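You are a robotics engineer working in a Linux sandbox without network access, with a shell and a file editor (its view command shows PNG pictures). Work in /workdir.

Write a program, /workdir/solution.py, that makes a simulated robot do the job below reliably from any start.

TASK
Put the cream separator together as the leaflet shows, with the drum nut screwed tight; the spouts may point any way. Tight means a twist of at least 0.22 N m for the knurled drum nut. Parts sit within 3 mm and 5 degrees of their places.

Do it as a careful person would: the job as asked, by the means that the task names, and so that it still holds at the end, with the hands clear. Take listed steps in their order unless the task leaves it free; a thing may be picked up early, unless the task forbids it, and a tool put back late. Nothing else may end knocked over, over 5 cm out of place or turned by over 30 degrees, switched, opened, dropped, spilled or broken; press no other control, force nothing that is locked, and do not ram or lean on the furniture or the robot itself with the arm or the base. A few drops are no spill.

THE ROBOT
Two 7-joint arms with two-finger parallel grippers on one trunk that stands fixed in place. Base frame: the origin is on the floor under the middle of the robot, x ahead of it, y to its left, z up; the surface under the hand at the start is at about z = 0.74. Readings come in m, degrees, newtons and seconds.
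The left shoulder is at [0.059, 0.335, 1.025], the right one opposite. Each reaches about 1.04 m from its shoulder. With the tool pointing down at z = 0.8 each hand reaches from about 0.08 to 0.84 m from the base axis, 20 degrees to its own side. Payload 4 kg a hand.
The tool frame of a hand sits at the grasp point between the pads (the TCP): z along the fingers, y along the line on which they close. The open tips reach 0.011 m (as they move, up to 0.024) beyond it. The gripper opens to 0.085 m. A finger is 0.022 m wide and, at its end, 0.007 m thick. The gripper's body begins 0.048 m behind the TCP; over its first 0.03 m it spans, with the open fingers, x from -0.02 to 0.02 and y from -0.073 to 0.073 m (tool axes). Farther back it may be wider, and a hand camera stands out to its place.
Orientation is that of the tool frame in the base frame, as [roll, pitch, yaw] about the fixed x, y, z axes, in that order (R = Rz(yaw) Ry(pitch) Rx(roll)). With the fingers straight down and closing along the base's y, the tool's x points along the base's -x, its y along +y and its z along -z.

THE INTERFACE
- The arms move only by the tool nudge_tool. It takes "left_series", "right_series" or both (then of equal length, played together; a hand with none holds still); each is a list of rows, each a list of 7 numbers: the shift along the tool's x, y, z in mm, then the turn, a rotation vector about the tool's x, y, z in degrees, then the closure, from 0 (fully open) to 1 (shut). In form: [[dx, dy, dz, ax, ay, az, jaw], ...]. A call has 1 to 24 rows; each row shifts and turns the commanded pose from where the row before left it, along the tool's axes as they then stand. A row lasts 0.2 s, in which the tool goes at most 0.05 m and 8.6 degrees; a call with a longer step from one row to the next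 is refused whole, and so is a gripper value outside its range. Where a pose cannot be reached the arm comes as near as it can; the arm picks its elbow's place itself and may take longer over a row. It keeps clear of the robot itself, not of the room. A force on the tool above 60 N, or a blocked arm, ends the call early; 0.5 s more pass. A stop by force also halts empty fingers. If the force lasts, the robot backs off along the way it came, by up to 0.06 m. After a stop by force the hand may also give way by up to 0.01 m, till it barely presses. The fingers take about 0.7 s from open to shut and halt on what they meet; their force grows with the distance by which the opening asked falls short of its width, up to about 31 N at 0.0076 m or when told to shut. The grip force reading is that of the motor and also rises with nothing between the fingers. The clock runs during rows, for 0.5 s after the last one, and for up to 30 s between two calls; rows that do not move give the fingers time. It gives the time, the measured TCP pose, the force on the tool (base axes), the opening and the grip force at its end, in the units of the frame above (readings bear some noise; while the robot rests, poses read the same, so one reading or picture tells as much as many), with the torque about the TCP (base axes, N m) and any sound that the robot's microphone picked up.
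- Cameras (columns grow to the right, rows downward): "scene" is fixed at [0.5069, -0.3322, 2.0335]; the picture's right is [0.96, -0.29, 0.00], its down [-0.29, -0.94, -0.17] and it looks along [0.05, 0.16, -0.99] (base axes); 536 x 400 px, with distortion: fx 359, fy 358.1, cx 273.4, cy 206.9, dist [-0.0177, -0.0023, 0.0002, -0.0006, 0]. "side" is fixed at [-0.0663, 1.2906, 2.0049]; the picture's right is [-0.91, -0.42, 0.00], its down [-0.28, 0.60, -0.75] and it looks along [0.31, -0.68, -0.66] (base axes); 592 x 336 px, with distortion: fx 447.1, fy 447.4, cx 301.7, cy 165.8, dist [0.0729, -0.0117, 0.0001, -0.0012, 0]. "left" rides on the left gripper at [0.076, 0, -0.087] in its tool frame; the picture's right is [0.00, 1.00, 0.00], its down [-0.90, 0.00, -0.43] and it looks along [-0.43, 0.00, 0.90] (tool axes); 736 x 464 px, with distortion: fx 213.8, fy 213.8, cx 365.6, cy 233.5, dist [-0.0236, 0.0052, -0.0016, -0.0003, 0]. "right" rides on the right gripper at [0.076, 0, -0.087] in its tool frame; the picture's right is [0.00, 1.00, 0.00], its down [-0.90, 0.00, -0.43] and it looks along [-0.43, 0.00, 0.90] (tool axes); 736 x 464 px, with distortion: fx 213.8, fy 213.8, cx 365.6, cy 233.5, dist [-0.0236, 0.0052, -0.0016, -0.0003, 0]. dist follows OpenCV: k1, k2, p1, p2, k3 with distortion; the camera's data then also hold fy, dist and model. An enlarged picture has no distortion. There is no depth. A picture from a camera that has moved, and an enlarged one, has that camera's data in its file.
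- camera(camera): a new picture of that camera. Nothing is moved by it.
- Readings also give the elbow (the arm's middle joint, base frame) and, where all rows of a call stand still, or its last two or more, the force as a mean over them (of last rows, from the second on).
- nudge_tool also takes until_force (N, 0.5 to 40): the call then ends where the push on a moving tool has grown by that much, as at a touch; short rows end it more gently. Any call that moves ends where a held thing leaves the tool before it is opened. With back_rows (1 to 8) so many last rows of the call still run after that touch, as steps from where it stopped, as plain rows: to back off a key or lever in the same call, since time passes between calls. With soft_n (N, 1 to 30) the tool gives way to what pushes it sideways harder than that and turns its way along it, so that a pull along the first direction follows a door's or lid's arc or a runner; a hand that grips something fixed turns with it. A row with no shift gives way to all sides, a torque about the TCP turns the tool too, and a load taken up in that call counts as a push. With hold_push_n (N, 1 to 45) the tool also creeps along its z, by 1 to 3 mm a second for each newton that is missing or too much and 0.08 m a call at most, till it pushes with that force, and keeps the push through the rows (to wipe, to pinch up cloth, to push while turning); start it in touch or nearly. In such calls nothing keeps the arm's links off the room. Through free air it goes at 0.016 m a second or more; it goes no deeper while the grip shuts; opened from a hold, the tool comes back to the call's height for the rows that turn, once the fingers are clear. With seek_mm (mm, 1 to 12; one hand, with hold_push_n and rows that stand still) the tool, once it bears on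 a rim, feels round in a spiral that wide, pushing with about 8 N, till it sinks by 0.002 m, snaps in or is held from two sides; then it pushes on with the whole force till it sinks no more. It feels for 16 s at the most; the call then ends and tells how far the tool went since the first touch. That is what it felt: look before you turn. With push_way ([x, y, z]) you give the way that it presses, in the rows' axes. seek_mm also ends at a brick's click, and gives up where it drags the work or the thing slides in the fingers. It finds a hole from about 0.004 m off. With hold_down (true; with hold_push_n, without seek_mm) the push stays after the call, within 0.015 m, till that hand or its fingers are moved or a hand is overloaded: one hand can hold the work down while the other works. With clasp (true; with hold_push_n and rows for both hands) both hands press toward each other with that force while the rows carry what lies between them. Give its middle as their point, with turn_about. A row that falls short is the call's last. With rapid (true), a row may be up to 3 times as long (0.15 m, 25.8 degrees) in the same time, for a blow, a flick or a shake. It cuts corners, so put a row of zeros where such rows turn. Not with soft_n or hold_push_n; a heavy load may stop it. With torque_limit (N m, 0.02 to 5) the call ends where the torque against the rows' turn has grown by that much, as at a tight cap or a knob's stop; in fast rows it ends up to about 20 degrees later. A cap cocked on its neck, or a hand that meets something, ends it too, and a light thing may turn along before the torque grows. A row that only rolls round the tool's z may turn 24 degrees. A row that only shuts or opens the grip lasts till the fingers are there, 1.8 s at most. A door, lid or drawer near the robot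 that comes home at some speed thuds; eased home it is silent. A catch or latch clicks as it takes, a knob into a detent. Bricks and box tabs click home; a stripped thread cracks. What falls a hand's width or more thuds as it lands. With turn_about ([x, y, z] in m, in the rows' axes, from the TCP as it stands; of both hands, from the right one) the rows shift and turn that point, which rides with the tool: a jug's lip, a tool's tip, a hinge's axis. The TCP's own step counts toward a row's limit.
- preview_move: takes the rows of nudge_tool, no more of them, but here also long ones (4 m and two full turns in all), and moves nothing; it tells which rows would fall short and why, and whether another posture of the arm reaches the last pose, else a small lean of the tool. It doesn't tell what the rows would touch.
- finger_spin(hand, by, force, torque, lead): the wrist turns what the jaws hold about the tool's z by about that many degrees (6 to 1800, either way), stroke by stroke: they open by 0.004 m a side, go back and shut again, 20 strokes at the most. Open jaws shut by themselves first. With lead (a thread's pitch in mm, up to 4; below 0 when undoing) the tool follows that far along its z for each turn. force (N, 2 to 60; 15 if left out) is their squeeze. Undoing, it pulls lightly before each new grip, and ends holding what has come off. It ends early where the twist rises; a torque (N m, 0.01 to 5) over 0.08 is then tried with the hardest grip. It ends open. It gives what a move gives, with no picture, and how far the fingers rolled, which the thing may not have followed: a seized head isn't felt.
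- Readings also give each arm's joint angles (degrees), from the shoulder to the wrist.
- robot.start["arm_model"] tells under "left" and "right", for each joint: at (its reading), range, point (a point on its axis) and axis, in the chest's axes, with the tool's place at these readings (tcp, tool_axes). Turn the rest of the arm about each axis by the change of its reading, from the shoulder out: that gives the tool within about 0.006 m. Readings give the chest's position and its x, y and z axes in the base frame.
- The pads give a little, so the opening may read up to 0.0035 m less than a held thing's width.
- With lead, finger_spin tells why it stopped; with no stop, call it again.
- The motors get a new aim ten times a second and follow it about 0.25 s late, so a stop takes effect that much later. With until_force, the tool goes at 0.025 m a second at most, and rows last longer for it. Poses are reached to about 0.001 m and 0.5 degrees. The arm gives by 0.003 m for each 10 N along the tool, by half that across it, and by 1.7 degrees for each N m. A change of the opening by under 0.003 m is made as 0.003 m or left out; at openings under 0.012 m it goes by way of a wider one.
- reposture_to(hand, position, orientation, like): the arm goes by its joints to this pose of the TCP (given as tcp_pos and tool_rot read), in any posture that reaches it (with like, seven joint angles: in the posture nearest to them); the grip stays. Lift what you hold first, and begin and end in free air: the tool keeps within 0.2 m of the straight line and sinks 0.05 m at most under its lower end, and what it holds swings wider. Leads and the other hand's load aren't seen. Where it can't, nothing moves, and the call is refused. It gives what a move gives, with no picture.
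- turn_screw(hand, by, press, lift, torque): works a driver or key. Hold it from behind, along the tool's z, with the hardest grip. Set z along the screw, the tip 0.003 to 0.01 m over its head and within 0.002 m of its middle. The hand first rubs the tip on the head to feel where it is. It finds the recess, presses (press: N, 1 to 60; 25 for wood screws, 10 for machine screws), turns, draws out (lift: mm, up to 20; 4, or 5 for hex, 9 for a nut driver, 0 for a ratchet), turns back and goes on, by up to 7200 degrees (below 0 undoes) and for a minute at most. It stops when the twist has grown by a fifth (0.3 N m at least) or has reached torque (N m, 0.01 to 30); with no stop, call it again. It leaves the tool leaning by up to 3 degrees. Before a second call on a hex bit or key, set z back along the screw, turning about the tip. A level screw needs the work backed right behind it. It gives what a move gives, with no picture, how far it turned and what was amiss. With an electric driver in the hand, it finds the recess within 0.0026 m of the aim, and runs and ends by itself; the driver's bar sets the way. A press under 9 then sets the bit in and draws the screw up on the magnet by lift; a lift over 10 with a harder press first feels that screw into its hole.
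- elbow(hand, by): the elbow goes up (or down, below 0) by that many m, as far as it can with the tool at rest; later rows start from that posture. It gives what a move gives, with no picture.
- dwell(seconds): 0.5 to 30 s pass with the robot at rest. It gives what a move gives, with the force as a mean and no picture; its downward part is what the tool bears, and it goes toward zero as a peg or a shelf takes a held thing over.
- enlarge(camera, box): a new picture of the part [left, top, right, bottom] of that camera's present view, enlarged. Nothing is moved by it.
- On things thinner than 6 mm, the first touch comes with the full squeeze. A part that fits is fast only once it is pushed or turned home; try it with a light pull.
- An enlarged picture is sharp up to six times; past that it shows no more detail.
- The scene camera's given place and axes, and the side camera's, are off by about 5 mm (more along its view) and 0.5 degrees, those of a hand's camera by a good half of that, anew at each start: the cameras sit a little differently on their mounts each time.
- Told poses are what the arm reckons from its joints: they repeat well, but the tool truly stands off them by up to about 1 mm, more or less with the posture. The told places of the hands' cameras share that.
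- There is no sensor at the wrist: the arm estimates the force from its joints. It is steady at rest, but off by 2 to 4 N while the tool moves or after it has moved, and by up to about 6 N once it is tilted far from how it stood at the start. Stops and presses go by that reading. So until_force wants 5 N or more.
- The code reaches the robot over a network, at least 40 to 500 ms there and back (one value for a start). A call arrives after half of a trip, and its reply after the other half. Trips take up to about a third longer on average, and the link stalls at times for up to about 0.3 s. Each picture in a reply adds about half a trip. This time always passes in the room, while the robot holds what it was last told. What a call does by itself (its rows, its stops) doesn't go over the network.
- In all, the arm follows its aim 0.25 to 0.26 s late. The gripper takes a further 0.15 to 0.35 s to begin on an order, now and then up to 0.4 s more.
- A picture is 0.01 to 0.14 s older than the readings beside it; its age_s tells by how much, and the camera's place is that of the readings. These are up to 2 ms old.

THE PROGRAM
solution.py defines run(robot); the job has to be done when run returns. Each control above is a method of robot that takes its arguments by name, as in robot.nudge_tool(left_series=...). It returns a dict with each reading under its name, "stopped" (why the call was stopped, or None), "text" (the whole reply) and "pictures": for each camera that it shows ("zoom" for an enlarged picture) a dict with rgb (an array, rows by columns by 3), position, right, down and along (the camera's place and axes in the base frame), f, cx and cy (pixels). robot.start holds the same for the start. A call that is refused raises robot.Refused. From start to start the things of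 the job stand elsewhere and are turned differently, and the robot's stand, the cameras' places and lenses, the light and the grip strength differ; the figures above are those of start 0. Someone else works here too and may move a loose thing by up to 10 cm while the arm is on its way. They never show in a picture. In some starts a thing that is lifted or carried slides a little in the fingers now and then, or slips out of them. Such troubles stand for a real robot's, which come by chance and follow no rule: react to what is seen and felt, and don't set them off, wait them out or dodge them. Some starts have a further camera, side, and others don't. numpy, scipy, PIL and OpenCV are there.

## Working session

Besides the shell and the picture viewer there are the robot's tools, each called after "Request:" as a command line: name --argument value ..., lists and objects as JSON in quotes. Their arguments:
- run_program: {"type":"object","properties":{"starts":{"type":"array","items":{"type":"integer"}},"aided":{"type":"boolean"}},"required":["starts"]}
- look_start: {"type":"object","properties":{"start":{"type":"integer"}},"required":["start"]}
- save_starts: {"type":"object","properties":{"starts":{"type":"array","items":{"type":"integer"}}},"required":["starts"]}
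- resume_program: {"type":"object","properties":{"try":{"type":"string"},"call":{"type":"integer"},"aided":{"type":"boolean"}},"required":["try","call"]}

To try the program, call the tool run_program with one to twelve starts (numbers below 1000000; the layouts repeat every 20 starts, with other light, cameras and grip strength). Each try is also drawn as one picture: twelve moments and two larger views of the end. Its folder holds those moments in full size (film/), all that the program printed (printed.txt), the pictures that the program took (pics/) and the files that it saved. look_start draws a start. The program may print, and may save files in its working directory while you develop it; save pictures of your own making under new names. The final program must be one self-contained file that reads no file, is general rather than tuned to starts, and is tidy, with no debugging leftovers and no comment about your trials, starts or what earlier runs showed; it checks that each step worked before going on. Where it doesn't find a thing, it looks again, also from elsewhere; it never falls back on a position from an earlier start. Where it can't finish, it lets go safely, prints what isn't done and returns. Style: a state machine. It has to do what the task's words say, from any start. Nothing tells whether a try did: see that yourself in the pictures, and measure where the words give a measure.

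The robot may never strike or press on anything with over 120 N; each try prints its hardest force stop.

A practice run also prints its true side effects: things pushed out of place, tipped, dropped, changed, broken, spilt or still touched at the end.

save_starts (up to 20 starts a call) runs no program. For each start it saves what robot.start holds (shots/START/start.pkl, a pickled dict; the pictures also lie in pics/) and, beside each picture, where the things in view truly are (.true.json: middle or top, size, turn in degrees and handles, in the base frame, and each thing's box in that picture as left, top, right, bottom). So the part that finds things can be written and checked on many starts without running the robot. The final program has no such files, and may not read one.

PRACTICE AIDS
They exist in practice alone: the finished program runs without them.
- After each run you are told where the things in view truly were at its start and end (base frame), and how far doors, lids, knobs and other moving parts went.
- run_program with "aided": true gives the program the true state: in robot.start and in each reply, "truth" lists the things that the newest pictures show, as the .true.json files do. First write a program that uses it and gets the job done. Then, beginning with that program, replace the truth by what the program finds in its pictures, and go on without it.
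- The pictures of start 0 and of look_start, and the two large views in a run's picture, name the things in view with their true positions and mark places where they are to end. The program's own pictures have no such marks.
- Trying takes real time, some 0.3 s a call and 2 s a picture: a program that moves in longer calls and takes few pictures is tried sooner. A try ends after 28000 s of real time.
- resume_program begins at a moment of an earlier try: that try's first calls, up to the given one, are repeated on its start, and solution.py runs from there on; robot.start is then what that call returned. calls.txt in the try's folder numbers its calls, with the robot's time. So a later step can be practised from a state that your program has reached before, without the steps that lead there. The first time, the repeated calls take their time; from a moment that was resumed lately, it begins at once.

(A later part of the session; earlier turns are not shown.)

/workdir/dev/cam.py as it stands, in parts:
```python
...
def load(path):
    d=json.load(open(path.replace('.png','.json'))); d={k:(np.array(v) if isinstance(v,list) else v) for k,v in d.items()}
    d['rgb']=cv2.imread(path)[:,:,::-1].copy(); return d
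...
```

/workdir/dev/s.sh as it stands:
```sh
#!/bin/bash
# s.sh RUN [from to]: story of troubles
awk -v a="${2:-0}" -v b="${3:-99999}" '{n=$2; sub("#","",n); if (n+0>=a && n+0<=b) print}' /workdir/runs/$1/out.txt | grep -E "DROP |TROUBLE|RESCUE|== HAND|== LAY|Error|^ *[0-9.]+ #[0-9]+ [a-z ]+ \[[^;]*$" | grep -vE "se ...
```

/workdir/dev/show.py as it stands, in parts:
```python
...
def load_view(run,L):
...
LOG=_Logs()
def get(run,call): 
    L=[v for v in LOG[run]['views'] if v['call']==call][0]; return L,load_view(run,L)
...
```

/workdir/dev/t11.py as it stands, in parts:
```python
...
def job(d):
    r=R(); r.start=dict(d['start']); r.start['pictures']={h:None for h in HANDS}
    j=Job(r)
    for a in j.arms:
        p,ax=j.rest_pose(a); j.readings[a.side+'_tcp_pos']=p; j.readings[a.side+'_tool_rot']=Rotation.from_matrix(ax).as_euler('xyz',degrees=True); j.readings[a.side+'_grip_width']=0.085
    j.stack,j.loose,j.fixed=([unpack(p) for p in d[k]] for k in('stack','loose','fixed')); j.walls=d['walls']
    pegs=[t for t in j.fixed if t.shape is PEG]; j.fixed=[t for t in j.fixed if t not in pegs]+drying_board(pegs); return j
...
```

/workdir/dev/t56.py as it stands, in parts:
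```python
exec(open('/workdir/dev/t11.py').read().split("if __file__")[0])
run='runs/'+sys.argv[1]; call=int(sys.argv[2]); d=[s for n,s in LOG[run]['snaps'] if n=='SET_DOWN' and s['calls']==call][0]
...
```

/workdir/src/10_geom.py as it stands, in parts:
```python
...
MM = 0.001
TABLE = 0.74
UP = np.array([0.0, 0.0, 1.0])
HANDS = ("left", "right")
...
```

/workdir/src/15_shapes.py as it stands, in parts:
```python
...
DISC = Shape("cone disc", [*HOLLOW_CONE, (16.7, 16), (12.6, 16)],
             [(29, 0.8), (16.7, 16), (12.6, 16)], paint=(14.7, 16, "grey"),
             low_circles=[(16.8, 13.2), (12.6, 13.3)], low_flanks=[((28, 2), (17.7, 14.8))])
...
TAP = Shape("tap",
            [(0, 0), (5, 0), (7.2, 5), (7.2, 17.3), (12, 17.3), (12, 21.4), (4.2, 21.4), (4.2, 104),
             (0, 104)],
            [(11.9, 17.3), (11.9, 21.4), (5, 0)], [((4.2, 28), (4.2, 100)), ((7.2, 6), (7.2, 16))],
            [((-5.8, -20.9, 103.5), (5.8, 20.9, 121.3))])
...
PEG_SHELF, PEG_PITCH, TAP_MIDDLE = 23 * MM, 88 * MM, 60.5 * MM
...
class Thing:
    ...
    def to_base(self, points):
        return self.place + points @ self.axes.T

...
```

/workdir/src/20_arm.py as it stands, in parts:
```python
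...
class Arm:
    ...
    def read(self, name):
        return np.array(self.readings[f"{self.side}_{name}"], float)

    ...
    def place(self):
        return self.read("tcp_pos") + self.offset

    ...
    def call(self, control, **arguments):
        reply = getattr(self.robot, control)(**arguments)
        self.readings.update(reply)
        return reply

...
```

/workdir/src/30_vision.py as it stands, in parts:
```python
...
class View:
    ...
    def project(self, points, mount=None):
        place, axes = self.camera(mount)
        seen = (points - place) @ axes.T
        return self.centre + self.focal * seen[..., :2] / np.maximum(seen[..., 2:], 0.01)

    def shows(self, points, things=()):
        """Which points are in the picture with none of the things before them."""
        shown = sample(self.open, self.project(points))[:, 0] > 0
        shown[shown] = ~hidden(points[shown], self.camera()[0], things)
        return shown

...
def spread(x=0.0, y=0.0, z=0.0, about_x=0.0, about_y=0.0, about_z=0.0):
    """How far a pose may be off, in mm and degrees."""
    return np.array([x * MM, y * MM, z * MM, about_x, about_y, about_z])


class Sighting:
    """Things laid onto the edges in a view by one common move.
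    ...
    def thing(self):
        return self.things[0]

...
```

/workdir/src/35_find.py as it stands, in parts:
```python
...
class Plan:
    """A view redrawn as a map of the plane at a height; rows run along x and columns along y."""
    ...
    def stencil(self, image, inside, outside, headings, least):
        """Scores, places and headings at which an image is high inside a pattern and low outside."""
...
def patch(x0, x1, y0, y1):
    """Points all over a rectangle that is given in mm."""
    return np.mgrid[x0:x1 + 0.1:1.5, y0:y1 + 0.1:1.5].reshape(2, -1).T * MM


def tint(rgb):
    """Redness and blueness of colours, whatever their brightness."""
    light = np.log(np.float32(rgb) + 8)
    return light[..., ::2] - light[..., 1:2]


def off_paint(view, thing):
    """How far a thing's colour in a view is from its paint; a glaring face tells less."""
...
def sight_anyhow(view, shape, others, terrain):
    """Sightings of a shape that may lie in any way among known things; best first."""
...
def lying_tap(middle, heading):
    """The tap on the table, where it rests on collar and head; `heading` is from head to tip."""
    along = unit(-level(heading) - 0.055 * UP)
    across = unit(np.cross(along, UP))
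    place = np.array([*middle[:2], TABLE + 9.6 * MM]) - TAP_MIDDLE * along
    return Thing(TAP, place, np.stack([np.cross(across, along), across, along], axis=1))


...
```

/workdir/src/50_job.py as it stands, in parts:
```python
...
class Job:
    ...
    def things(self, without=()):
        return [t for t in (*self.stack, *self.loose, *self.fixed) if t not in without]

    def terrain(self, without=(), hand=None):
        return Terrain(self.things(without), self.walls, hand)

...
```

```bash
cd /workdir && cat dev/t11.py | head -50; sed -n 1,202p src/30_vision.py | grep -vE '^\s*$' | cut -c1-130
```

```text
"""offline plan of all the steps from the first CHOOSE snapshot of runs"""
exec(open('/workdir/dev/show.py').read())
def note(*a): pass
class R: Refused=KeyError
def job(d):
    r=R(); r.start=dict(d['start']); r.start['pictures']={h:None for h in HANDS}
    j=Job(r)
    for a in j.arms:
        p,ax=j.rest_pose(a); j.readings[a.side+'_tcp_pos']=p; j.readings[a.side+'_tool_rot']=Rotation.from_matrix(ax).as_euler('xyz',degrees=True); j.readings[a.side+'_grip_width']=0.085
    j.stack,j.loose,j.fixed=([unpack(p) for p in d[k]] for k in('stack','loose','fixed')); j.walls=d['walls']
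    pegs=[t for t in j.fixed if t.shape is PEG]; j.fixed=[t for t in j.fixed if t not in pegs]+drying_board(pegs); return j
def desc(j):
    m=j.move; take=holding(j.part,m.load)[1]
    return '%s:%s%.1f L%d %d>%d%s'%(j.part.shape.name.split()[-1][:4],m.arm.side[0],m.cost,round(np.degrees(np.arcsin(take[2,0]))),wrap(tool_heading(take)),wrap(tool_heading(m.put)) if m.put is not None else 999,' lay(%d,%d)'%tuple(m.spot.middle[:2]*1000) if m.spot else '')
if __file__.endswith('t11.py'):
  for run in sys.argv[1:]:
    d=[s for n,s in LOG[run]['snaps'] if n=='CHOOSE'][0]; j=job(d); out=[]
    tap=[t for t in j.loose if t.shape is TAP]
    while len(j.stack)<len(STEPS):
        shape=ORDER[len(j.stack)]; t=time.time()
        try: st=j.choose()
        except Trouble as e: st=None
        if st is State.TAKE:
            if shape is TAP or j.move.cost>2.6 : out.append(desc(j))
            j.loose.remove(j.part)
            if j.move.spot: j.loose.append(j.move.spot); continue
            ax=j.move.put@j.move.load.axes
        else:
            out.append(('MISSING ' if st else 'INFEASIBLE ')+shape.name); ax=np.eye(3)
            if not st: j.loose.remove([t for t in j.loose if t.shape is shape][0])
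        j.stack.append(Thing(shape,j.seat(),swing(ax[:,2],UP)@ax))
    print(run[5:],'motor',np.round(j.stack[0].place[:2]*1000),'tap',[(np.round(t.middle[:2]*1000),round(heading_of(-t.axes[:,2]))) for t in tap],' | '.join(out),'%.1fs'%(time.time()-t))
# ---------------------------------------------------------------- seeing
def sample(image, pixels):
    pixels = np.float32(pixels)
    flat = pixels.reshape(-1, pixels.shape[-2], 2)
    return cv2.remap(image, flat, None, cv2.INTER_LINEAR).reshape(*pixels.shape[:-1], -1)
def edge_field(rgb):
    """Strength of the edges in a picture, and their directions as doubled angles."""
    smooth = cv2.GaussianBlur(np.float32(rgb), (0, 0), 0.9)
    dx, dy = cv2.Sobel(smooth, -1, 1, 0, scale=1 / 8), cv2.Sobel(smooth, -1, 0, 1, scale=1 / 8)
    xx, yy, xy = (dx * dx).sum(-1), (dy * dy).sum(-1), (dx * dy).sum(-1)
    power = xx + yy
    floor = 3 * np.median(power[power > 0][::7]) + 6
    scale = cv2.dilate(power, np.ones((3, 3), np.uint8)) + floor
    return np.sqrt(power), np.dstack([xx - yy, 2 * xy]) / scale[..., None]
def hidden(points, eye, things):
    """Which points have one of the things between them and an eye."""
    behind, rays = np.zeros(len(points), bool), unit(eye - points)
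    for thing in things:
        size, ahead = thing.shape.size, ((thing.place - points) * rays).sum(-1)
        aside = np.linalg.norm(points + ahead[:, None] * rays - thing.place, axis=-1)
        near = np.flatnonzero(~behind & (aside < size))
        steps = np.maximum(ahead[near] - size, 1.5 * MM)[:, None] + np.arange(0, 2 * size, 1.5 * MM)
        path = thing.to_own(points[near])[:, None] + steps[..., None] * (rays[near] @ thing.axes)[:, None]
        behind[near] = thing.shape.holds(path).any(axis=1)
    return behind
class View:
    """An enlarged picture from a hand camera, whose mount is off by the arm's `mount`."""
    def __init__(self, picture, arm, blind=None):
        self.rgb, self.arm = picture["rgb"], arm
        self.told_place = np.array(picture["position"], float)
        self.told_axes = np.array([picture[name] for name in ("right", "down", "along")], float)
        self.focal, self.centre = picture["f"], np.array([picture["cx"], picture["cy"]])
        self.strength, self.field = edge_field(self.rgb)
        self.open = np.zeros(self.rgb.shape[:2], np.uint8)
        self.open[3:-3, 3:-3] = 1
        for corners in blind or ():
            pixels = np.int32(np.clip(self.project(corners), -9000, 9000))
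            cv2.fillConvexPoly(self.open, cv2.convexHull(pixels), 0)
    def camera(self, mount=None):
        mount = self.arm.mount if mount is None else mount
        return self.told_place + mount[:3] @ self.told_axes, turn(mount[3:]).T @ self.told_axes
    def project(self, points, mount=None):
        place, axes = self.camera(mount)
        seen = (points - place) @ axes.T
        return self.centre + self.focal * seen[..., :2] / np.maximum(seen[..., 2:], 0.01)
    def shows(self, points, things=()):
        """Which points are in the picture with none of the things before them."""
        shown = sample(self.open, self.project(points))[:, 0] > 0
        shown[shown] = ~hidden(points[shown], self.camera()[0], things)
        return shown
    def rays(self, pixels):
        flat = (pixels - self.centre) / self.focal
        return unit(np.concatenate([flat, np.ones_like(flat[..., :1])], axis=-1) @ self.camera()[1])
    def edges(self, things, others):
        """Visible edge points of things, and second points a little farther along the edges."""
        starts, ends = [], []
        for thing in things:
            points, directions = thing.shape.edges(thing.to_own(self.camera()[0]))
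            starts.append(thing.to_base(points))
            ends.append(thing.to_base(points + 0.2 * MM * directions))
        starts, ends = np.vstack(starts), np.vstack(ends)
        shown = self.shows(starts, [*things, *others])
        return starts[shown], ends[shown]
    def normals(self, starts, ends):
        along = unit(self.project(ends) - self.project(starts))
        return np.stack([along[..., 1], -along[..., 0]], axis=-1)
    def trace(self, points, normals):
        """The picture's edges next to the points: how far along the normals, and how clear."""
        steps = np.arange(-3.0, 3.1, 0.5)
        pixels = self.project(points)[:, None] + steps[:, None] * normals[:, None]
        strength = sample(self.strength, pixels)[..., 0]
        clear = (sample(self.field, pixels) * doubled(normals)[:, None]).sum(-1)
        before, here, after = strength[:, :-2], strength[:, 1:-1], strength[:, 2:]
        peaks = np.where((here >= before) & (here > after), clear[:, 1:-1], 0.0)
        best = np.arange(len(points)), (peaks * np.exp(-steps[1:-1] ** 2 / 8)).argmax(axis=1)
        bend = np.minimum(before[best] - 2 * here[best] + after[best], -1e-6)
        between = np.clip(0.25 * (before[best] - after[best]) / bend, -0.5, 0.5)
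        return steps[1:-1][best[1]] + between, np.maximum(peaks[best], 0.0)
    def without(self, things):
        """The view with the edges of some things wiped out."""
        view, kept = copy(self), self.open.copy()
        for thing in things:
            starts, ends = self.edges([thing], [other for other in things if apart(other, thing) < 0.2])
            if len(starts):
                strokes = self.project(np.stack([starts + k * (ends - starts) for k in (-20, 20)], axis=1))
                cv2.polylines(kept, np.int32(np.round(strokes)), False, 0, 4)
        view.field = self.field * kept[..., None]
        return view
    def colour(self, points):
        return np.median(sample(self.rgb, self.project(points)), axis=0)
def doubled(normals):
    x, y = normals[..., 0], normals[..., 1]
    return np.stack([x * x - y * y, 2 * x * y], axis=-1)
def displaced(points, moves, pivot, frame):
    """Points after each of the moves: a shift and a turn about the pivot, in the frame's axes."""
    rotations = turn(moves[:, 3:] @ frame.T)
    return pivot + (moves[:, :3] @ frame.T)[:, None] + (points - pivot) @ rotations.transpose(0, 2, 1)
def spread(x=0.0, y=0.0, z=0.0, about_x=0.0, about_y=0.0, about_z=0.0):
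    """How far a pose may be off, in mm and degrees."""
    return np.array([x * MM, y * MM, z * MM, about_x, about_y, about_z])
class Sighting:
    """Things laid onto the edges in a view by one common move.
    `things` are the moved ones; `shown` is the number of their edge points that nothing hides,
    `count` the number that the picture confirms, `support` their share, and `weakest` that
    share among the edges of the direction for which it is least.
    """
    def __init__(self, view, things, others, doubt, pivot=None, frame=np.eye(3)):
        self.view, self.things, self.others = view, list(things), others
        self.pivot = things[0].place if pivot is None else pivot
        self.doubt, self.frame = doubt, frame
        self.support, self.weakest, self.shown, self.count, self.total = 0.0, 0.0, 0, 0, np.zeros(6)
        if self.search():
            self.settle()
    @property
    def thing(self):
        return self.things[0]
    def shift(self, move):
        rotation, self.total = turn(self.frame @ move[3:]), self.total + move
        pivot = self.pivot + self.frame @ move[:3]
        self.things = [Thing(t.shape, pivot + rotation @ (t.place - self.pivot), rotation @ t.axes)
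                       for t in self.things]
        self.pivot = pivot
    def search(self):
        """Finds the pose roughly: the best of many random moves breed finer ones."""
        starts, ends = self.view.edges(self.things, self.others)
        if len(starts) < 8:
            return False
        keep = slice(None, None, len(starts) // 150 + 1)
        starts, normals = starts[keep], self.view.normals(starts, ends)[keep]
        probes = self.view.project(displaced(starts, np.diag(self.doubt), self.pivot, self.frame))
        probes = ((probes - self.view.project(starts)) * normals).sum(-1)
        pixels = np.sqrt((probes ** 2).sum(axis=0).mean())
        random, best, scale = np.random.default_rng(0), np.zeros((1, 6)), 1.2
        while True:
            moves = np.repeat(best, 720 // len(best), axis=0)
            moves = np.vstack([best, moves + random.normal(size=moves.shape) * self.doubt * scale])
            blur = np.clip(0.22 * pixels * scale, 0.6, 6.0)
            field = sample(cv2.GaussianBlur(self.view.field, (0, 0), blur),
                           self.view.project(displaced(starts, moves, self.pivot, self.frame)))
            score = (field * doubled(normals)).sum(-1).mean(-1)
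            score *= 1 - 0.01 * ((moves / (self.doubt + 1e-9)) ** 2).sum(-1)
            best = moves[np.argsort(-score)[:24]]
            if pixels * scale < 0.8:
                self.shift(best[0])
                return True
            scale *= 0.55
    def settle(self):
        """Finds the pose finely, by least squares on the nearest edges."""
        starts, ends = self.view.edges(self.things, self.others)
        if len(starts) < 8:
            return
        for width in (3.0, 2.0, 1.5, 1.5, 1.5):
            normals = self.view.normals(starts, ends)
            gaps, clear = self.view.trace(starts, normals)
            pixels = self.view.project(starts)
            probes = displaced(starts, np.diag(self.doubt) * 0.01, self.pivot, self.frame)
            slopes = 100 * ((self.view.project(probes) - pixels) * normals).sum(-1)
            weights = clear * np.maximum(1 - (gaps / width) ** 2, 0) ** 2
            step = np.linalg.solve((slopes * weights) @ slopes.T + np.eye(6),
                                   slopes @ (weights * gaps) - self.total / (self.doubt + 1e-9))
            move = step * self.doubt
            starts, ends = (displaced(p, move[None], self.pivot, self.frame)[0] for p in (starts, ends))
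            self.shift(move)
        found = (clear > 0.4) & (abs(gaps) < 1.3)
        self.support, self.shown, self.count = float(found.mean()), len(found), int(found.sum())
        weights = (normals @ level(np.arange(0.0, 180.0, 15.0))[:, :2].T) ** 4
        self.weakest = ((found @ weights + 1) / (weights.sum(axis=0) + 1)).min()
        self.points, self.normals = starts[found] - self.thing.place, normals[found]
        self.targets = ((pixels * normals).sum(-1) + gaps)[found]
```

```bash
cd /workdir && cat > dev/t61.py <<'E'
"""sight_anyhow offline: RUN SHAPE call..."""
exec(open('/workdir/dev/t11.py').read().split("if __file__")[0])
run='runs/'+sys.argv[1]; shape=globals()[sys.argv[2]]
for c in map(int,sys.argv[3:]):
    d=[s for n,s in LOG[run]['snaps'] if s['calls']<=c][-1]; j=job(d); L,v=get(run,c)
    v.arm.wood=d['arms'][HANDS.index(L['side'])]['wood'] if 'arms' in d else d['wood'][HANDS.index(L['side'])]
    j.loose=[t for t in j.loose if t.shape is not shape or shape is DISC]
    for s in sight_anyhow(v,shape,j.things(),j.terrain())[:5]: print(c,np.round(s.thing.middle*1000),'t%d sup %.2f n %d weak %.2f paint %.2f'%(s.thing.tilt,s.support,s.count,s.weakest,off_paint(v,s.thing)))
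E
python3 - <<'E'
import pickle
d=pickle.load(open('/workdir/runs/059_start177/log.pkl','rb'))['snaps'][-1][1]; print({k:(type(v).__name__) for k,v in d.items()}); print(d.get('arms') and (d['arms'][0].keys() if isinstance(d['arms'][0],dict) else d['arms'][0]))
E
python3 dev/t61.py 059_start177 NUT 475 477 2>&1 | tail -12
```

```text
{'stack': 'list', 'loose': 'list', 'fixed': 'list', 'walls': 'tuple', 'calls': 'int', 'arms': 'list', 'part': 'tuple', 'part_index': 'NoneType', 'move': 'tuple', 'lost': 'tuple', 'start': 'dict', 'lens': 'list'}
(array([-0.00103552,  0.00107912, -0.00344959, -0.10946992, -0.05537775,
        0.09604033]), array([ 0.31, -0.53]), 0.051500000000000004, None)
Traceback (most recent call last):
  File "/workdir/dev/t61.py", line 6, in <module>
    v.arm.wood=d['arms'][HANDS.index(L['side'])]['wood'] if 'arms' in d else d['wood'][HANDS.index(L['side'])]
               ~~~~~~~~~~~~~~~~~~~~~~~~~~~~~~~~~^^^^^^^^
TypeError: tuple indices must be integers or slices, not str
```

```bash
cd /workdir && sed -i "s/^    v.arm.wood=.*/    v.arm.wood=d['arms'][HANDS.index(L['side'])][1]/" dev/t61.py && python3 dev/t61.py 059_start177 NUT 473 475 477 2>&1 | tail -14; tail -25 runs/059_start177/printed.txt | grep -i -E "nut" | cut -c1-200
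```

```text
473 [479.  43. 774.] t91 sup 0.69 n 73 weak 0.54 paint 0.03
473 [479.  43. 773.] t91 sup 0.68 n 72 weak 0.50 paint 0.04
473 [479.  43. 775.] t91 sup 0.67 n 72 weak 0.52 paint 0.05
473 [488.  52. 765.] t94 sup 0.67 n 69 weak 0.54 paint 0.00
473 [487.  52. 788.] t85 sup 0.66 n 67 weak 0.54 paint 0.04
475 [479.  25. 775.] t53 sup 0.70 n 75 weak 0.53 paint 0.05
475 [479.  25. 775.] t126 sup 0.70 n 73 weak 0.52 paint 0.04
477 [477.  41. 797.] t87 sup 0.67 n 72 weak 0.52 paint 0.06
477 [485.  50. 803.] t85 sup 0.65 n 65 weak 0.53 paint 0.00
477 [479.  42. 775.] t92 sup 0.64 n 69 weak 0.55 paint 0.11
477 [478.  42. 783.] t92 sup 0.63 n 67 weak 0.56 paint 0.08
477 [489.  52. 756.] t85 sup 0.62 n 55 weak 0.52 paint 0.00
Not put together: drum nut, skim spout, cream spout, float chamber, float, bowl, tap. Last trouble: the drum nut is not where it was.
stack 13 ['#100 D', '#176 D', '#283 D', '#332 D', '#379 D', '#399 D', '#455 D', '#477 no hand can bring the drum nut to its place', '#484 the drum nut is not where it was', '#497 no hand can bring the
```

```bash
cd /workdir && sed -i 's/\[0.485,0.04\]/[0.523,-0.04]/' dev/t62.py && sed -i 's/im=paint(v,\[pr.thing\]);/im=paint(v,[pr.thing]+[t for t in others if t.shape is STAND]);/' dev/t62.py && python3 dev/t62.py >/dev/null; bash dev/s.sh 059_start177 380 470 | head -20
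```

```text
#389 drum nut [582 -145 757] t90
#399 DROP drum nut 6/28 [539 -160 938]
#399 TROUBLE 1 D
#416 drum nut [695 -32 759] t171
#416 == TAKE 13 drum nut at [695 -31 759] tilt 171 right cost 7 lean 17 take 10 w34 h8 RESCUE
#426 == HAND_OVER 13 right cost -0 spot [549 105 887 ] 
#440 == LAY 13 left cost 0 spot [560. 40. 740.] 
#455 DROP drum nut 8/18 [505 -81 867]
#455 TROUBLE 1 D
```

View /workdir/dev/o.png

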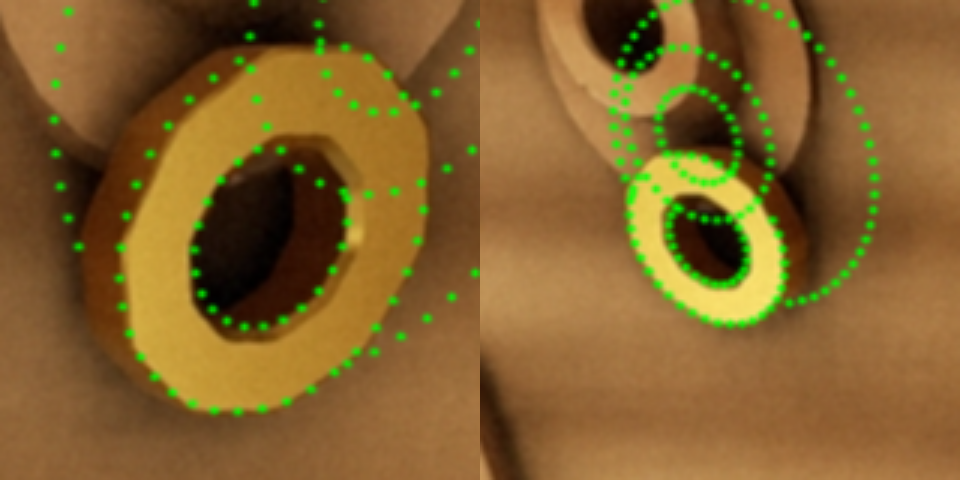

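```bash
cd /workdir && cat dev/ed.py; sed -n 1,233p src/20_arm.py | grep -vE '^\s*$' | cut -c1-130; cat dev/t52.py
```

```text
s=path=None
def edit(p):
    global s,path
    if path: save()
    path='/workdir/'+p; s=open(path).read()
def sub(a,b,new):
    global s
    i=s.index(a); j=s.index(b,i) if b else len(s); s=s[:i]+new+s[j:]
def rep(a,b):
    global s
    assert a in s,a
    s=s.replace(a,b)
def save(): open(path,'w').write(s)
# ---------------------------------------------------------------- the arms
UPPER_ARM, FOREARM, WRIST_TO_TCP = 0.4208, 0.3143, 0.3095
FULL_OPENING = 0.085
CAMERA_PLACE = np.array([0.0763, 0.0, -0.0867])
CAMERA_AXES = np.array([[0.0, 1.0, 0.0], [-0.9026, 0.0, -0.4305], [-0.4305, 0.0, 0.9026]])
def tip_reach(opening):
    """How far the finger tips reach beyond the TCP."""
    return np.sqrt(0.057 ** 2 - (opening / 2 - 0.006) ** 2) - 0.033
def hand_boxes(opening):
    """Boxes, in the tool frame, round the pads, the gripper's front, and all that is behind it."""
    half, tip = opening / 2 / MM, tip_reach(opening) / MM
    def both_sides(*boxes):
        return [((x0, min(s * y0, s * y1), z0), (x1, max(s * y0, s * y1), z1))
                for (x0, y0, z0), (x1, y1, z1) in boxes for s in (1, -1)]
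    pads = both_sides(((-11, half, tip - 7), (11, half + 7, tip)),
                      ((-11, half, tip - 38), (11, half + 13, tip - 7)))
    front = both_sides(((-14, half + 2, tip - 48), (14, half + 22, tip - 38)),
                       ((-19, half, tip - 68), (19, half + 32, tip - 48)))
    front.append(((-20, -40, -70), (20, 40, -48)))
    back = [((-20, -70, -95), (20, 70, -62)), ((-38, -38, -150), (38, 38, -84)),
            ((-55, -20, -120), (-38, 20, -84)), ((38, -13, -120), (98, 13, -83)),
            ((38, -45, -165), (78, 45, -136))]
    return [np.array(boxes) * MM for boxes in (pads, front, back)]
def hand_touches(points, opening, margin):
    """Whether any of some points, given in the tool frame, comes within a margin of the hand."""
    points = np.reshape(points, (-1, 3))
    return any(((points > low - margin) & (points < high + margin)).all(axis=1).any()
               for low, high in np.vstack(hand_boxes(opening)))
@lru_cache(maxsize=64)
def hand_points(opening):
    """Points on the pads, and points on the rest of the hand and the wrist."""
    pads, front, back = hand_boxes(opening)
    wrist = [ring(0.04 if z > -0.26 else 0.055, z, 12)[0] for z in np.arange(-0.36, -0.15, 0.02)]
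    return (np.vstack([box_points(*box, 0.007) for box in pads]),
            np.vstack([box_points(*box, 0.015) for box in (*front, *back)] + wrist))
def line(start, end, step=0.045, angle=8.0):
    """Evenly spaced poses from start (left out) to end."""
    (p0, a0), (p1, a1) = start, end
    rotation = turn_vector(a0.T @ a1)
    count = int(np.ceil(max(np.linalg.norm(p1 - p0) / step, np.linalg.norm(rotation) / angle, 1e-6)))
    share = np.arange(1, count + 1)[:, None] / count
    return list(zip(p0 + share * (p1 - p0), a0 @ turn(share * rotation)))
class Arm:
    """One arm: its readings, what it can reach, and its moves."""
    def __init__(self, robot, readings, side):
        self.robot, self.readings, self.side = robot, readings, side
        self.outward = 1.0 if side == "left" else -1.0
        model = robot.start["arm_model"][side]
        self.shoulder = np.add(model["point"][1], robot.start["chest position"])
        self.opening, self.load = FULL_OPENING, None
        self.mount, self.offset, self.wood = np.zeros(6), np.zeros(3), None
        self.lens = robot.start["pictures"][side]
    def read(self, name):
        return np.array(self.readings[f"{self.side}_{name}"], float)
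    @property
    def place(self):
        return self.read("tcp_pos") + self.offset
    @property
    def axes(self):
        return Rotation.from_euler("xyz", self.read("tool_rot"), degrees=True).as_matrix()
    @property
    def width(self):
        return float(self.read("grip_width"))
    @property
    def held(self):
        """The load, as a thing in the base frame."""
        return self.load.carried(self.place, self.axes)
    @property
    def flipped(self):
        """Whether the shoulder has gone over backward, where it soon meets a limit."""
        _, pitch, roll = self.read("joint angles")[:3]
        return pitch < 0 and abs(roll) > 50
    def body(self, load):
        """Points on the hand and on a load in it, in the tool frame; a load sags beside the fingers."""
        points = [*hand_points(self.opening), *hand_points(self.width)]
        if load:
            probe = load.to_base(load.shape.probe)
            points += [probe, probe + 0.09 * abs(probe[:, 1:2]) * UP]
        return np.vstack(points)
    def limbs(self, wrist):
        """The elbow's axis and the forearm's direction for places of the wrist, with the elbow up."""
        reach = np.linalg.norm(wrist - self.shoulder, axis=-1, keepdims=True)
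        out = (wrist - self.shoulder) / reach
        hinge = unit(np.cross(UP, out))
        run = (UPPER_ARM ** 2 - FOREARM ** 2 + reach ** 2) / (2 * reach)
        rise = np.sqrt(np.maximum(UPPER_ARM ** 2 - run ** 2, 0.0))
        return hinge, unit((reach - run) * out - rise * np.cross(out, hinge))
    def posture(self, place, axes):
        """The wrist's place and its three angles at poses of the tool."""
        along = axes[..., 2]
        wrist = place - WRIST_TO_TCP * along
        hinge, forearm = self.limbs(wrist)
        pivot = unit(np.cross(forearm, along))
        bend = np.degrees(np.arccos(np.clip((forearm * along).sum(-1), -1, 1)))
        return wrist, signed_angle(hinge, pivot, forearm), bend, signed_angle(-pivot, axes[..., 1], along)
    def poses(self, wrists, angles):
        """The tool's poses at places and angles of the wrist."""
        def turned(vectors, about, by):
            return (turn(about * by[:, None]) @ vectors[..., None])[..., 0]
        hinge, forearm = self.limbs(wrists)
        pivot = turned(hinge, forearm, angles[:, 0])
        along = turned(forearm, pivot, angles[:, 1])
        across = turned(-pivot, along, angles[:, 2])
        return wrists + WRIST_TO_TCP * along, np.stack([np.cross(across, along), across, along], axis=-1)
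    def forearm(self, place, axes):
        """Points on the middle line of the forearm."""
        wrist = place - WRIST_TO_TCP * axes[..., 2]
        return wrist[..., None, :] - np.linspace(0, FOREARM, 8)[:, None] * self.limbs(wrist)[1][..., None, :]
    def ease(self, place, axes):
        """Room that poses leave to the arm's limits: below 0 none, from 1 on plenty."""
        wrist, twist, bend, roll = self.posture(place, axes)
        reach = np.linalg.norm(wrist - self.shoulder, axis=-1)
        return np.min([(0.728 - reach) / 0.035, (reach - 0.27) / 0.06, (113 - bend) / 12,
                       (bend - 14) / 20, (125 - abs(twist)) / 40, (160 - abs(roll)) / 50,
                       (wrist[..., 0] - 0.17) / 0.08], axis=0)
    def row(self, shift=(0, 0, 0), rotation=(0, 0, 0)):
        closure = np.clip(1 - self.opening / FULL_OPENING, 0, 1)
        return [float(v) for v in (*np.divide(shift, MM), *rotation, closure)]
    def rows(self, poses):
        p0, a0, rows = self.place, self.axes, []
        for p1, a1 in poses:
            rows.append(self.row(a0.T @ (p1 - p0), turn_vector(a0.T @ a1)))
            p0, a0 = p1, a1
        return rows
    def call(self, control, **arguments):
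        reply = getattr(self.robot, control)(**arguments)
        self.readings.update(reply)
        return reply
    def play(self, rows, **options):
        """Runs rows; returns why they were stopped, or None."""
        for first in range(0, len(rows), 24):
            series = {f"{self.side}_series": rows[first:first + 24]}
            stopped = self.call("nudge_tool", **series, **options)["stopped"]
            if stopped:
                return stopped
        return None
    def move(self, *waypoints, step=0.045, **options):
        """Goes through (place, axes) waypoints; returns why it was stopped, or None."""
        poses, last = [], (self.place, self.axes)
        for waypoint in waypoints:
            poses += line(last, waypoint, step)
            last = waypoint
        return self.play(self.rows(poses), **options)
    def grip(self, opening):
        self.opening = opening
        self.play([self.row()])
    def let_go(self, opening):
        self.load = None
        self.grip(opening)
    def is_at(self, place, axes, distance, angle):
        return (np.linalg.norm(place - self.place) < distance
                and np.linalg.norm(turn_vector(self.axes.T @ axes)) < angle)
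    def repose(self, place, axes):
        """Goes to a pose by the joints, in the posture with the elbow up, if the robot finds a way."""
        wrist, twist, bend, roll = self.posture(place, axes)
        span = wrist - self.shoulder
        reach = np.linalg.norm(span)
        pitch = np.degrees(np.arccos(span[2] / reach)) - corner(UPPER_ARM, reach, FOREARM)
        like = [-self.outward * heading_of(span), pitch, 0.0, 180 - corner(UPPER_ARM, FOREARM, reach),
                self.outward * twist, bend, self.outward * roll]
        with suppress(self.robot.Refused):
            self.call("reposture_to", hand=self.side, position=place.tolist(), like=[float(a) for a in like],
                      orientation=Rotation.from_matrix(axes).as_euler("xyz", degrees=True).tolist())
    def look(self, points=None):
        """An enlarged view that takes in some points, or else all that lies ahead of the fingers."""
        size = np.array(self.lens["rgb"].shape[1::-1])
        if points is None:
            box = [0.213 * size[0], 0, 0.787 * size[0], 0.574 * size[1]]
        else:
            seen = ((points - self.place) @ self.axes - CAMERA_PLACE) @ CAMERA_AXES.T
            pixels = self.lens["f"] * seen[:, :2] / np.maximum(seen[:, 2:], 0.02)
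            pixels = np.clip(pixels + [self.lens["cx"], self.lens["cy"]], 0, size)
            low, high = pixels.min(axis=0), pixels.max(axis=0)
            finest = max(0.26 * MM * self.lens["f"] / np.median(seen[:, 2]), 1 / 4.5)
            half = size / 2 * min(max(*(high - low + 24) / size, finest), 1.0)
            middle = np.clip((low + high) / 2, half, size - half)
            box = [*(middle - half), *(middle + half)]
        picture = self.robot.enlarge(camera=self.side, box=[int(round(v)) for v in box])["pictures"]["zoom"]
        # The picture's own pose is newer than the readings, and the one that sightings refer to.
        axes = np.array([picture[name] for name in ("right", "down", "along")]).T @ CAMERA_AXES
        self.readings[f"{self.side}_tool_rot"] = Rotation.from_matrix(axes).as_euler("xyz", degrees=True)
        self.offset += picture["position"] - self.axes @ CAMERA_PLACE - self.place
        pads, front, _ = hand_boxes(self.width)
        return View(picture, self, [self.place + box_points(low - MM, high + MM, 1.0) @ self.axes.T
                                    for low, high in (*pads, *front)])
    def swivel(self):
        """How far the elbow has swung from its highest place."""
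        out = unit(self.place - WRIST_TO_TCP * self.axes[:, 2] - self.shoulder)
        elbow = self.read("elbow") - self.shoulder
        top, elbow = UP - out * out[2], elbow - out * (out @ elbow)
        return float(signed_angle(top, elbow, out))
"""random fallen taps with the bowl on: direct, relay, uncover or none"""
exec(open('/workdir/dev/t11.py').read().split("if __file__")[0])
import collections
rng=np.random.default_rng(int(sys.argv[2])); C=collections.Counter()
for run in sorted(glob.glob('/workdir/runs/%s_*'%sys.argv[1])):
    d=[s for n,s in LOG[run]['snaps'] if n=='CHOOSE' and len(s['stack'])==19]
    if not d: continue
    out=[]
    for k in range(5):
        j=job(d[0]); j.loose=[]; c=j.stack[0].place[:2]
        while True:
            mid=c+rng.normal(size=2)*0.14; tap=lying_tap(mid,rng.uniform(-180,180))
            if 0.33<mid[0]<0.86 and j.terrain().lack(tap.to_base(TAP.probe),2,0)<2*MM or (np.linalg.norm(tap.to_base(TAP.probe)[:,:2]-c,axis=1).min()>MOTOR.radius and np.linalg.norm(mid-c)<0.15): break
        j.loose.append(tap); story=[]
        while len(j.stack)<len(STEPS) and len(story)<6:
            shape=ORDER[len(j.stack)]
            try: st=j.choose()
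            except Trouble as e: story.append('FAIL'); break
            j.loose.remove(j.part); m=j.move
            if m.put is None and m.spot is None:
                pl,ax=holding(j.part,m.load); m=j.best_ending(m.arm,m.grip,m.load,(pl+0.04*UP,ax),j.stands(j.part)); story.append('off' if m and not m.onward else 'OFF?')
                if not m: break
                j.loose.append(m.spot); continue
            if m.spot: story.append('lay'); j.loose.append(m.spot); continue
            ax=m.put@m.load.axes; j.stack.append(Thing(shape,j.seat(),swing(ax[:,2],UP)@ax)); story.append(shape.name)
        C[' '.join(story)]+=1
        if story[-1]!='tap': out.append((np.round((mid-c)*1e3),round(heading_of(-tap.axes[:,2])),story))
    print(run[-12:],np.round(c*1e3),out,flush=True)
print(C)
```

```bash
cd /workdir && cat > dev/t63.py <<'E'
"""search views that contain a point: RUN from to x y"""
exec(open('/workdir/dev/t11.py').read().split("if __file__")[0])
ims=[]
for run,a,b,off in (('runs/059_start186',690,750,(0.0,0.11)),('runs/059_start187',663,712,(0.11,0.0))):
    d=[s for n,s in LOG[run]['snaps'] if s['calls']<=b][-1]; j=job(d); p=j.stack[0].place+[*off,0.01]; n=0
    for L in LOG[run]['views']:
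        if a<=L['call']<=b and n<6:
            v=load_view(run,L)
            if v.shows(p[None],j.stack)[0]:
                x,y=v.project(p); im=cv2.getRectSubPix(v.rgb[:,:,::-1].copy(),(220,220),(float(x),float(y)))
                plan=Plan(v,TABLE+10*MM); light = np.float32(plan.rgb.max(axis=-1))
                dark = np.clip(1.6 - 2 * light / (np.median(light[plan.open > 0]) + 1), 0, 1)
                inside = np.vstack([patch(-59, -45, -19, 19), patch(-43, 58, -3, 3), patch(40, 56, -6, 6)])
                outside = np.vstack([patch(-33, 30, 12, 18), patch(-33, 30, -18, -12), patch(-72, -69, -19, 19)])
                r=[(s,m,h) for s,m,h in plan.stencil(dark,inside,outside,np.arange(0,360,8),0.2)]
                print(run[-3:],L['call'],[('%.2f'%s,np.round((m-j.stack[0].place)[:2]*1e3).tolist(),int(h),'%.2f'%Sighting(v,[lying_tap(m,h)],j.stack,spread(2,2,about_z=3),m).support) for s,m,h in r[:2]])
                cv2.putText(im,str(L['call']),(5,20),0,0.6,(0,0,255),2); ims.append(im); n+=1
    while len(ims)%6: ims.append(ims[0]*0)
cv2.imwrite('dev/o.png',np.vstack([np.hstack(ims[i:i+6]) for i in range(0,len(ims),6)]))
E
python3 dev/t63.py
```

```text
186 690 [('0.49', [18.0, 79.0], 344, '0.19'), ('0.46', [290.0, 16.0], 272, '0.44')]
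186 694 [('0.50', [18.0, 78.0], 344, '0.31'), ('0.43', [-70.0, 113.0], 152, '0.12')]
186 696 [('0.49', [19.0, 78.0], 344, '0.29'), ('0.43', [-55.0, 131.0], 128, '0.21')]
186 699 [('0.50', [20.0, 80.0], 344, '0.25'), ('0.39', [-54.0, 130.0], 128, '0.06')]
187 663 [('0.53', [-3.0, 127.0], 272, '0.00'), ('0.52', [14.0, 312.0], 72, '0.15')]
187 670 [('0.55', [491.0, -54.0], 272, '0.22'), ('0.53', [491.0, 32.0], 272, '0.14')]
187 672 [('0.45', [28.0, 12.0], 200, '0.50'), ('0.44', [322.0, 123.0], 8, '0.28')]
187 682 [('0.39', [126.0, 34.0], 240, '0.12'), ('0.33', [33.0, -107.0], 192, '0.07')]
187 684 [('0.50', [-301.0, -175.0], 88, '0.26'), ('0.43', [-301.0, -85.0], 272, '0.19')]
187 686 [('0.39', [49.0, 444.0], 272, '0.12'), ('0.36', [144.0, 327.0], 80, '0.22')]
```

View /workdir/dev/o.png

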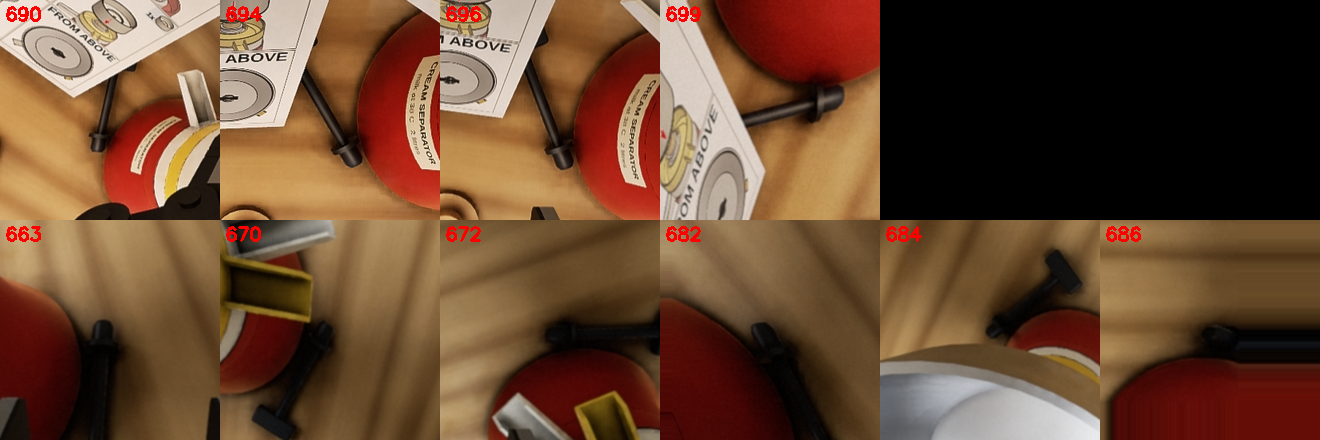

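```bash
cd /workdir && cat > dev/t64.py <<'E'
exec(open('/workdir/dev/t11.py').read().split("if __file__")[0])
inside = np.vstack([patch(-59, -45, -19, 19), patch(-43, 58, -3, 3), patch(40, 56, -6, 6)])
outside = np.vstack([patch(-33, 30, 12, 18), patch(-33, 30, -18, -12), patch(-72, -69, -19, 19)])
def darks(v):
    plan=Plan(v,TABLE+10*MM); light = np.float32(plan.rgb.max(axis=-1))
    dark = np.clip(1.6 - 2 * light / (np.median(light[plan.open > 0]) + 1), 0, 1)
    cool=(tint(plan.rgb)-v.arm.wood)@[-1,1]
    return plan,[dark,dark*np.clip(cool/0.4,0,1),dark*np.clip(cool/0.3+0.2,0,1)]
def test(run,calls,true,stack):
    d=[s for n,s in LOG[run]['snaps'] if n=='CHOOSE'][0]; res=[]
    for L in LOG[run]['views']:
        if L['call'] in calls:
            v=load_view(run,L); v.arm.wood=d['arms'][HANDS.index(L['side'])][1]
            if not v.shows(true[None],stack)[0]: continue
            plan,ds=darks(v); row=[]
            for dk in ds:
                r=plan.stencil(dk,inside,outside,np.arange(0,360,8),0.2)
                row+=[max([s for s,m,h in r if np.linalg.norm((m-true)[:2])<0.025],default=0),max([s for s,m,h in r if np.linalg.norm((m-true)[:2])>0.08],default=0)]
            res.append(row)
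    return np.array(res)
np.set_printoptions(precision=2,suppress=True,linewidth=150)
run='runs/059_start187'; j=job([s for n,s in LOG[run]['snaps'] if s['calls']<=712][-1])
print(test(run,[670,672,684],j.stack[0].place+[0.105,-0.02,0.01],j.stack))
for run in sorted(glob.glob('runs/05[36]_*'))[::2]:
    d=[s for n,s in LOG[run]['snaps'] if n=='CHOOSE'][0]; j=job(d); t=[t for t in j.loose if t.shape is TAP][0]
    r=test(run,range(d['calls']+1),t.middle*0+t.to_base(TAP_MIDDLE*UP),[]); print(run[-3:],len(r),'best',r.max(0),'median',np.median(r,0)[::2])
E
python3 dev/t64.py
```

```text
[[0.   0.55 0.   0.59 0.   0.6 ]
 [0.   0.45 0.   0.45 0.   0.46]
 [0.   0.5  0.   0.5  0.   0.49]]
152 3 best [0.95 0.63 0.95 0.6  0.97 0.62] median [0.93 0.94 0.96]
154 6 best [0.98 0.64 0.91 0.64 0.94 0.66] median [0.96 0.85 0.89]
156 7 best [0.96 0.62 0.87 0.63 0.9  0.64] median [0.95 0.78 0.82]
158 7 best [0.97 0.68 0.87 0.6  0.91 0.62] median [0.96 0.85 0.9 ]
160 3 best [0.93 0.7  0.95 0.61 0.97 0.6 ] median [0.92 0.89 0.9 ]
162 2 best [0.94 0.71 0.92 0.58 0.95 0.6 ] median [0.78 0.8  0.82]
164 4 best [0.81 0.61 0.66 0.54 0.69 0.56] median [0.74 0.54 0.58]
166 6 best [0.97 0.58 0.91 0.61 0.93 0.63] median [0.93 0.89 0.92]
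168 6 best [0.96 0.62 0.95 0.62 0.96 0.63] median [0.91 0.85 0.87]
170 4 best [0.95 0.62 0.91 0.61 0.95 0.62] median [0.76 0.75 0.79]
172 3 best [0.97 0.63 0.91 0.56 0.96 0.58] median [0.96 0.9  0.93]
174 6 best [0.98 0.64 0.89 0.64 0.93 0.67] median [0.96 0.85 0.89]
```

```bash
cd /workdir && cat > dev/t65.py <<'E'
exec(open('/workdir/dev/t64.py').read().split("def test")[0])
run='runs/059_start187'; d=[s for n,s in LOG[run]['snaps'] if s['calls']<=712][-1]; j=job(d); ims=[]
for c in (670,684):
    L,v=get(run,c); v.arm.wood=d['arms'][HANDS.index(L['side'])][1]; plan,ds=darks(v)
    cell=((j.stack[0].place[:2]+[0.08,0]-plan.corner)/plan.CELL)[::-1]
    for im in (plan.rgb[:,:,::-1].copy(),*[np.uint8(255*np.dstack([x*plan.open]*3)) for x in ds[:2]]): ims.append(cv2.getRectSubPix(im,(220,220),tuple(map(float,cell))))
cv2.imwrite('dev/o.png',np.hstack(ims))
E
python3 dev/t65.py
```

```text
(no output)
```

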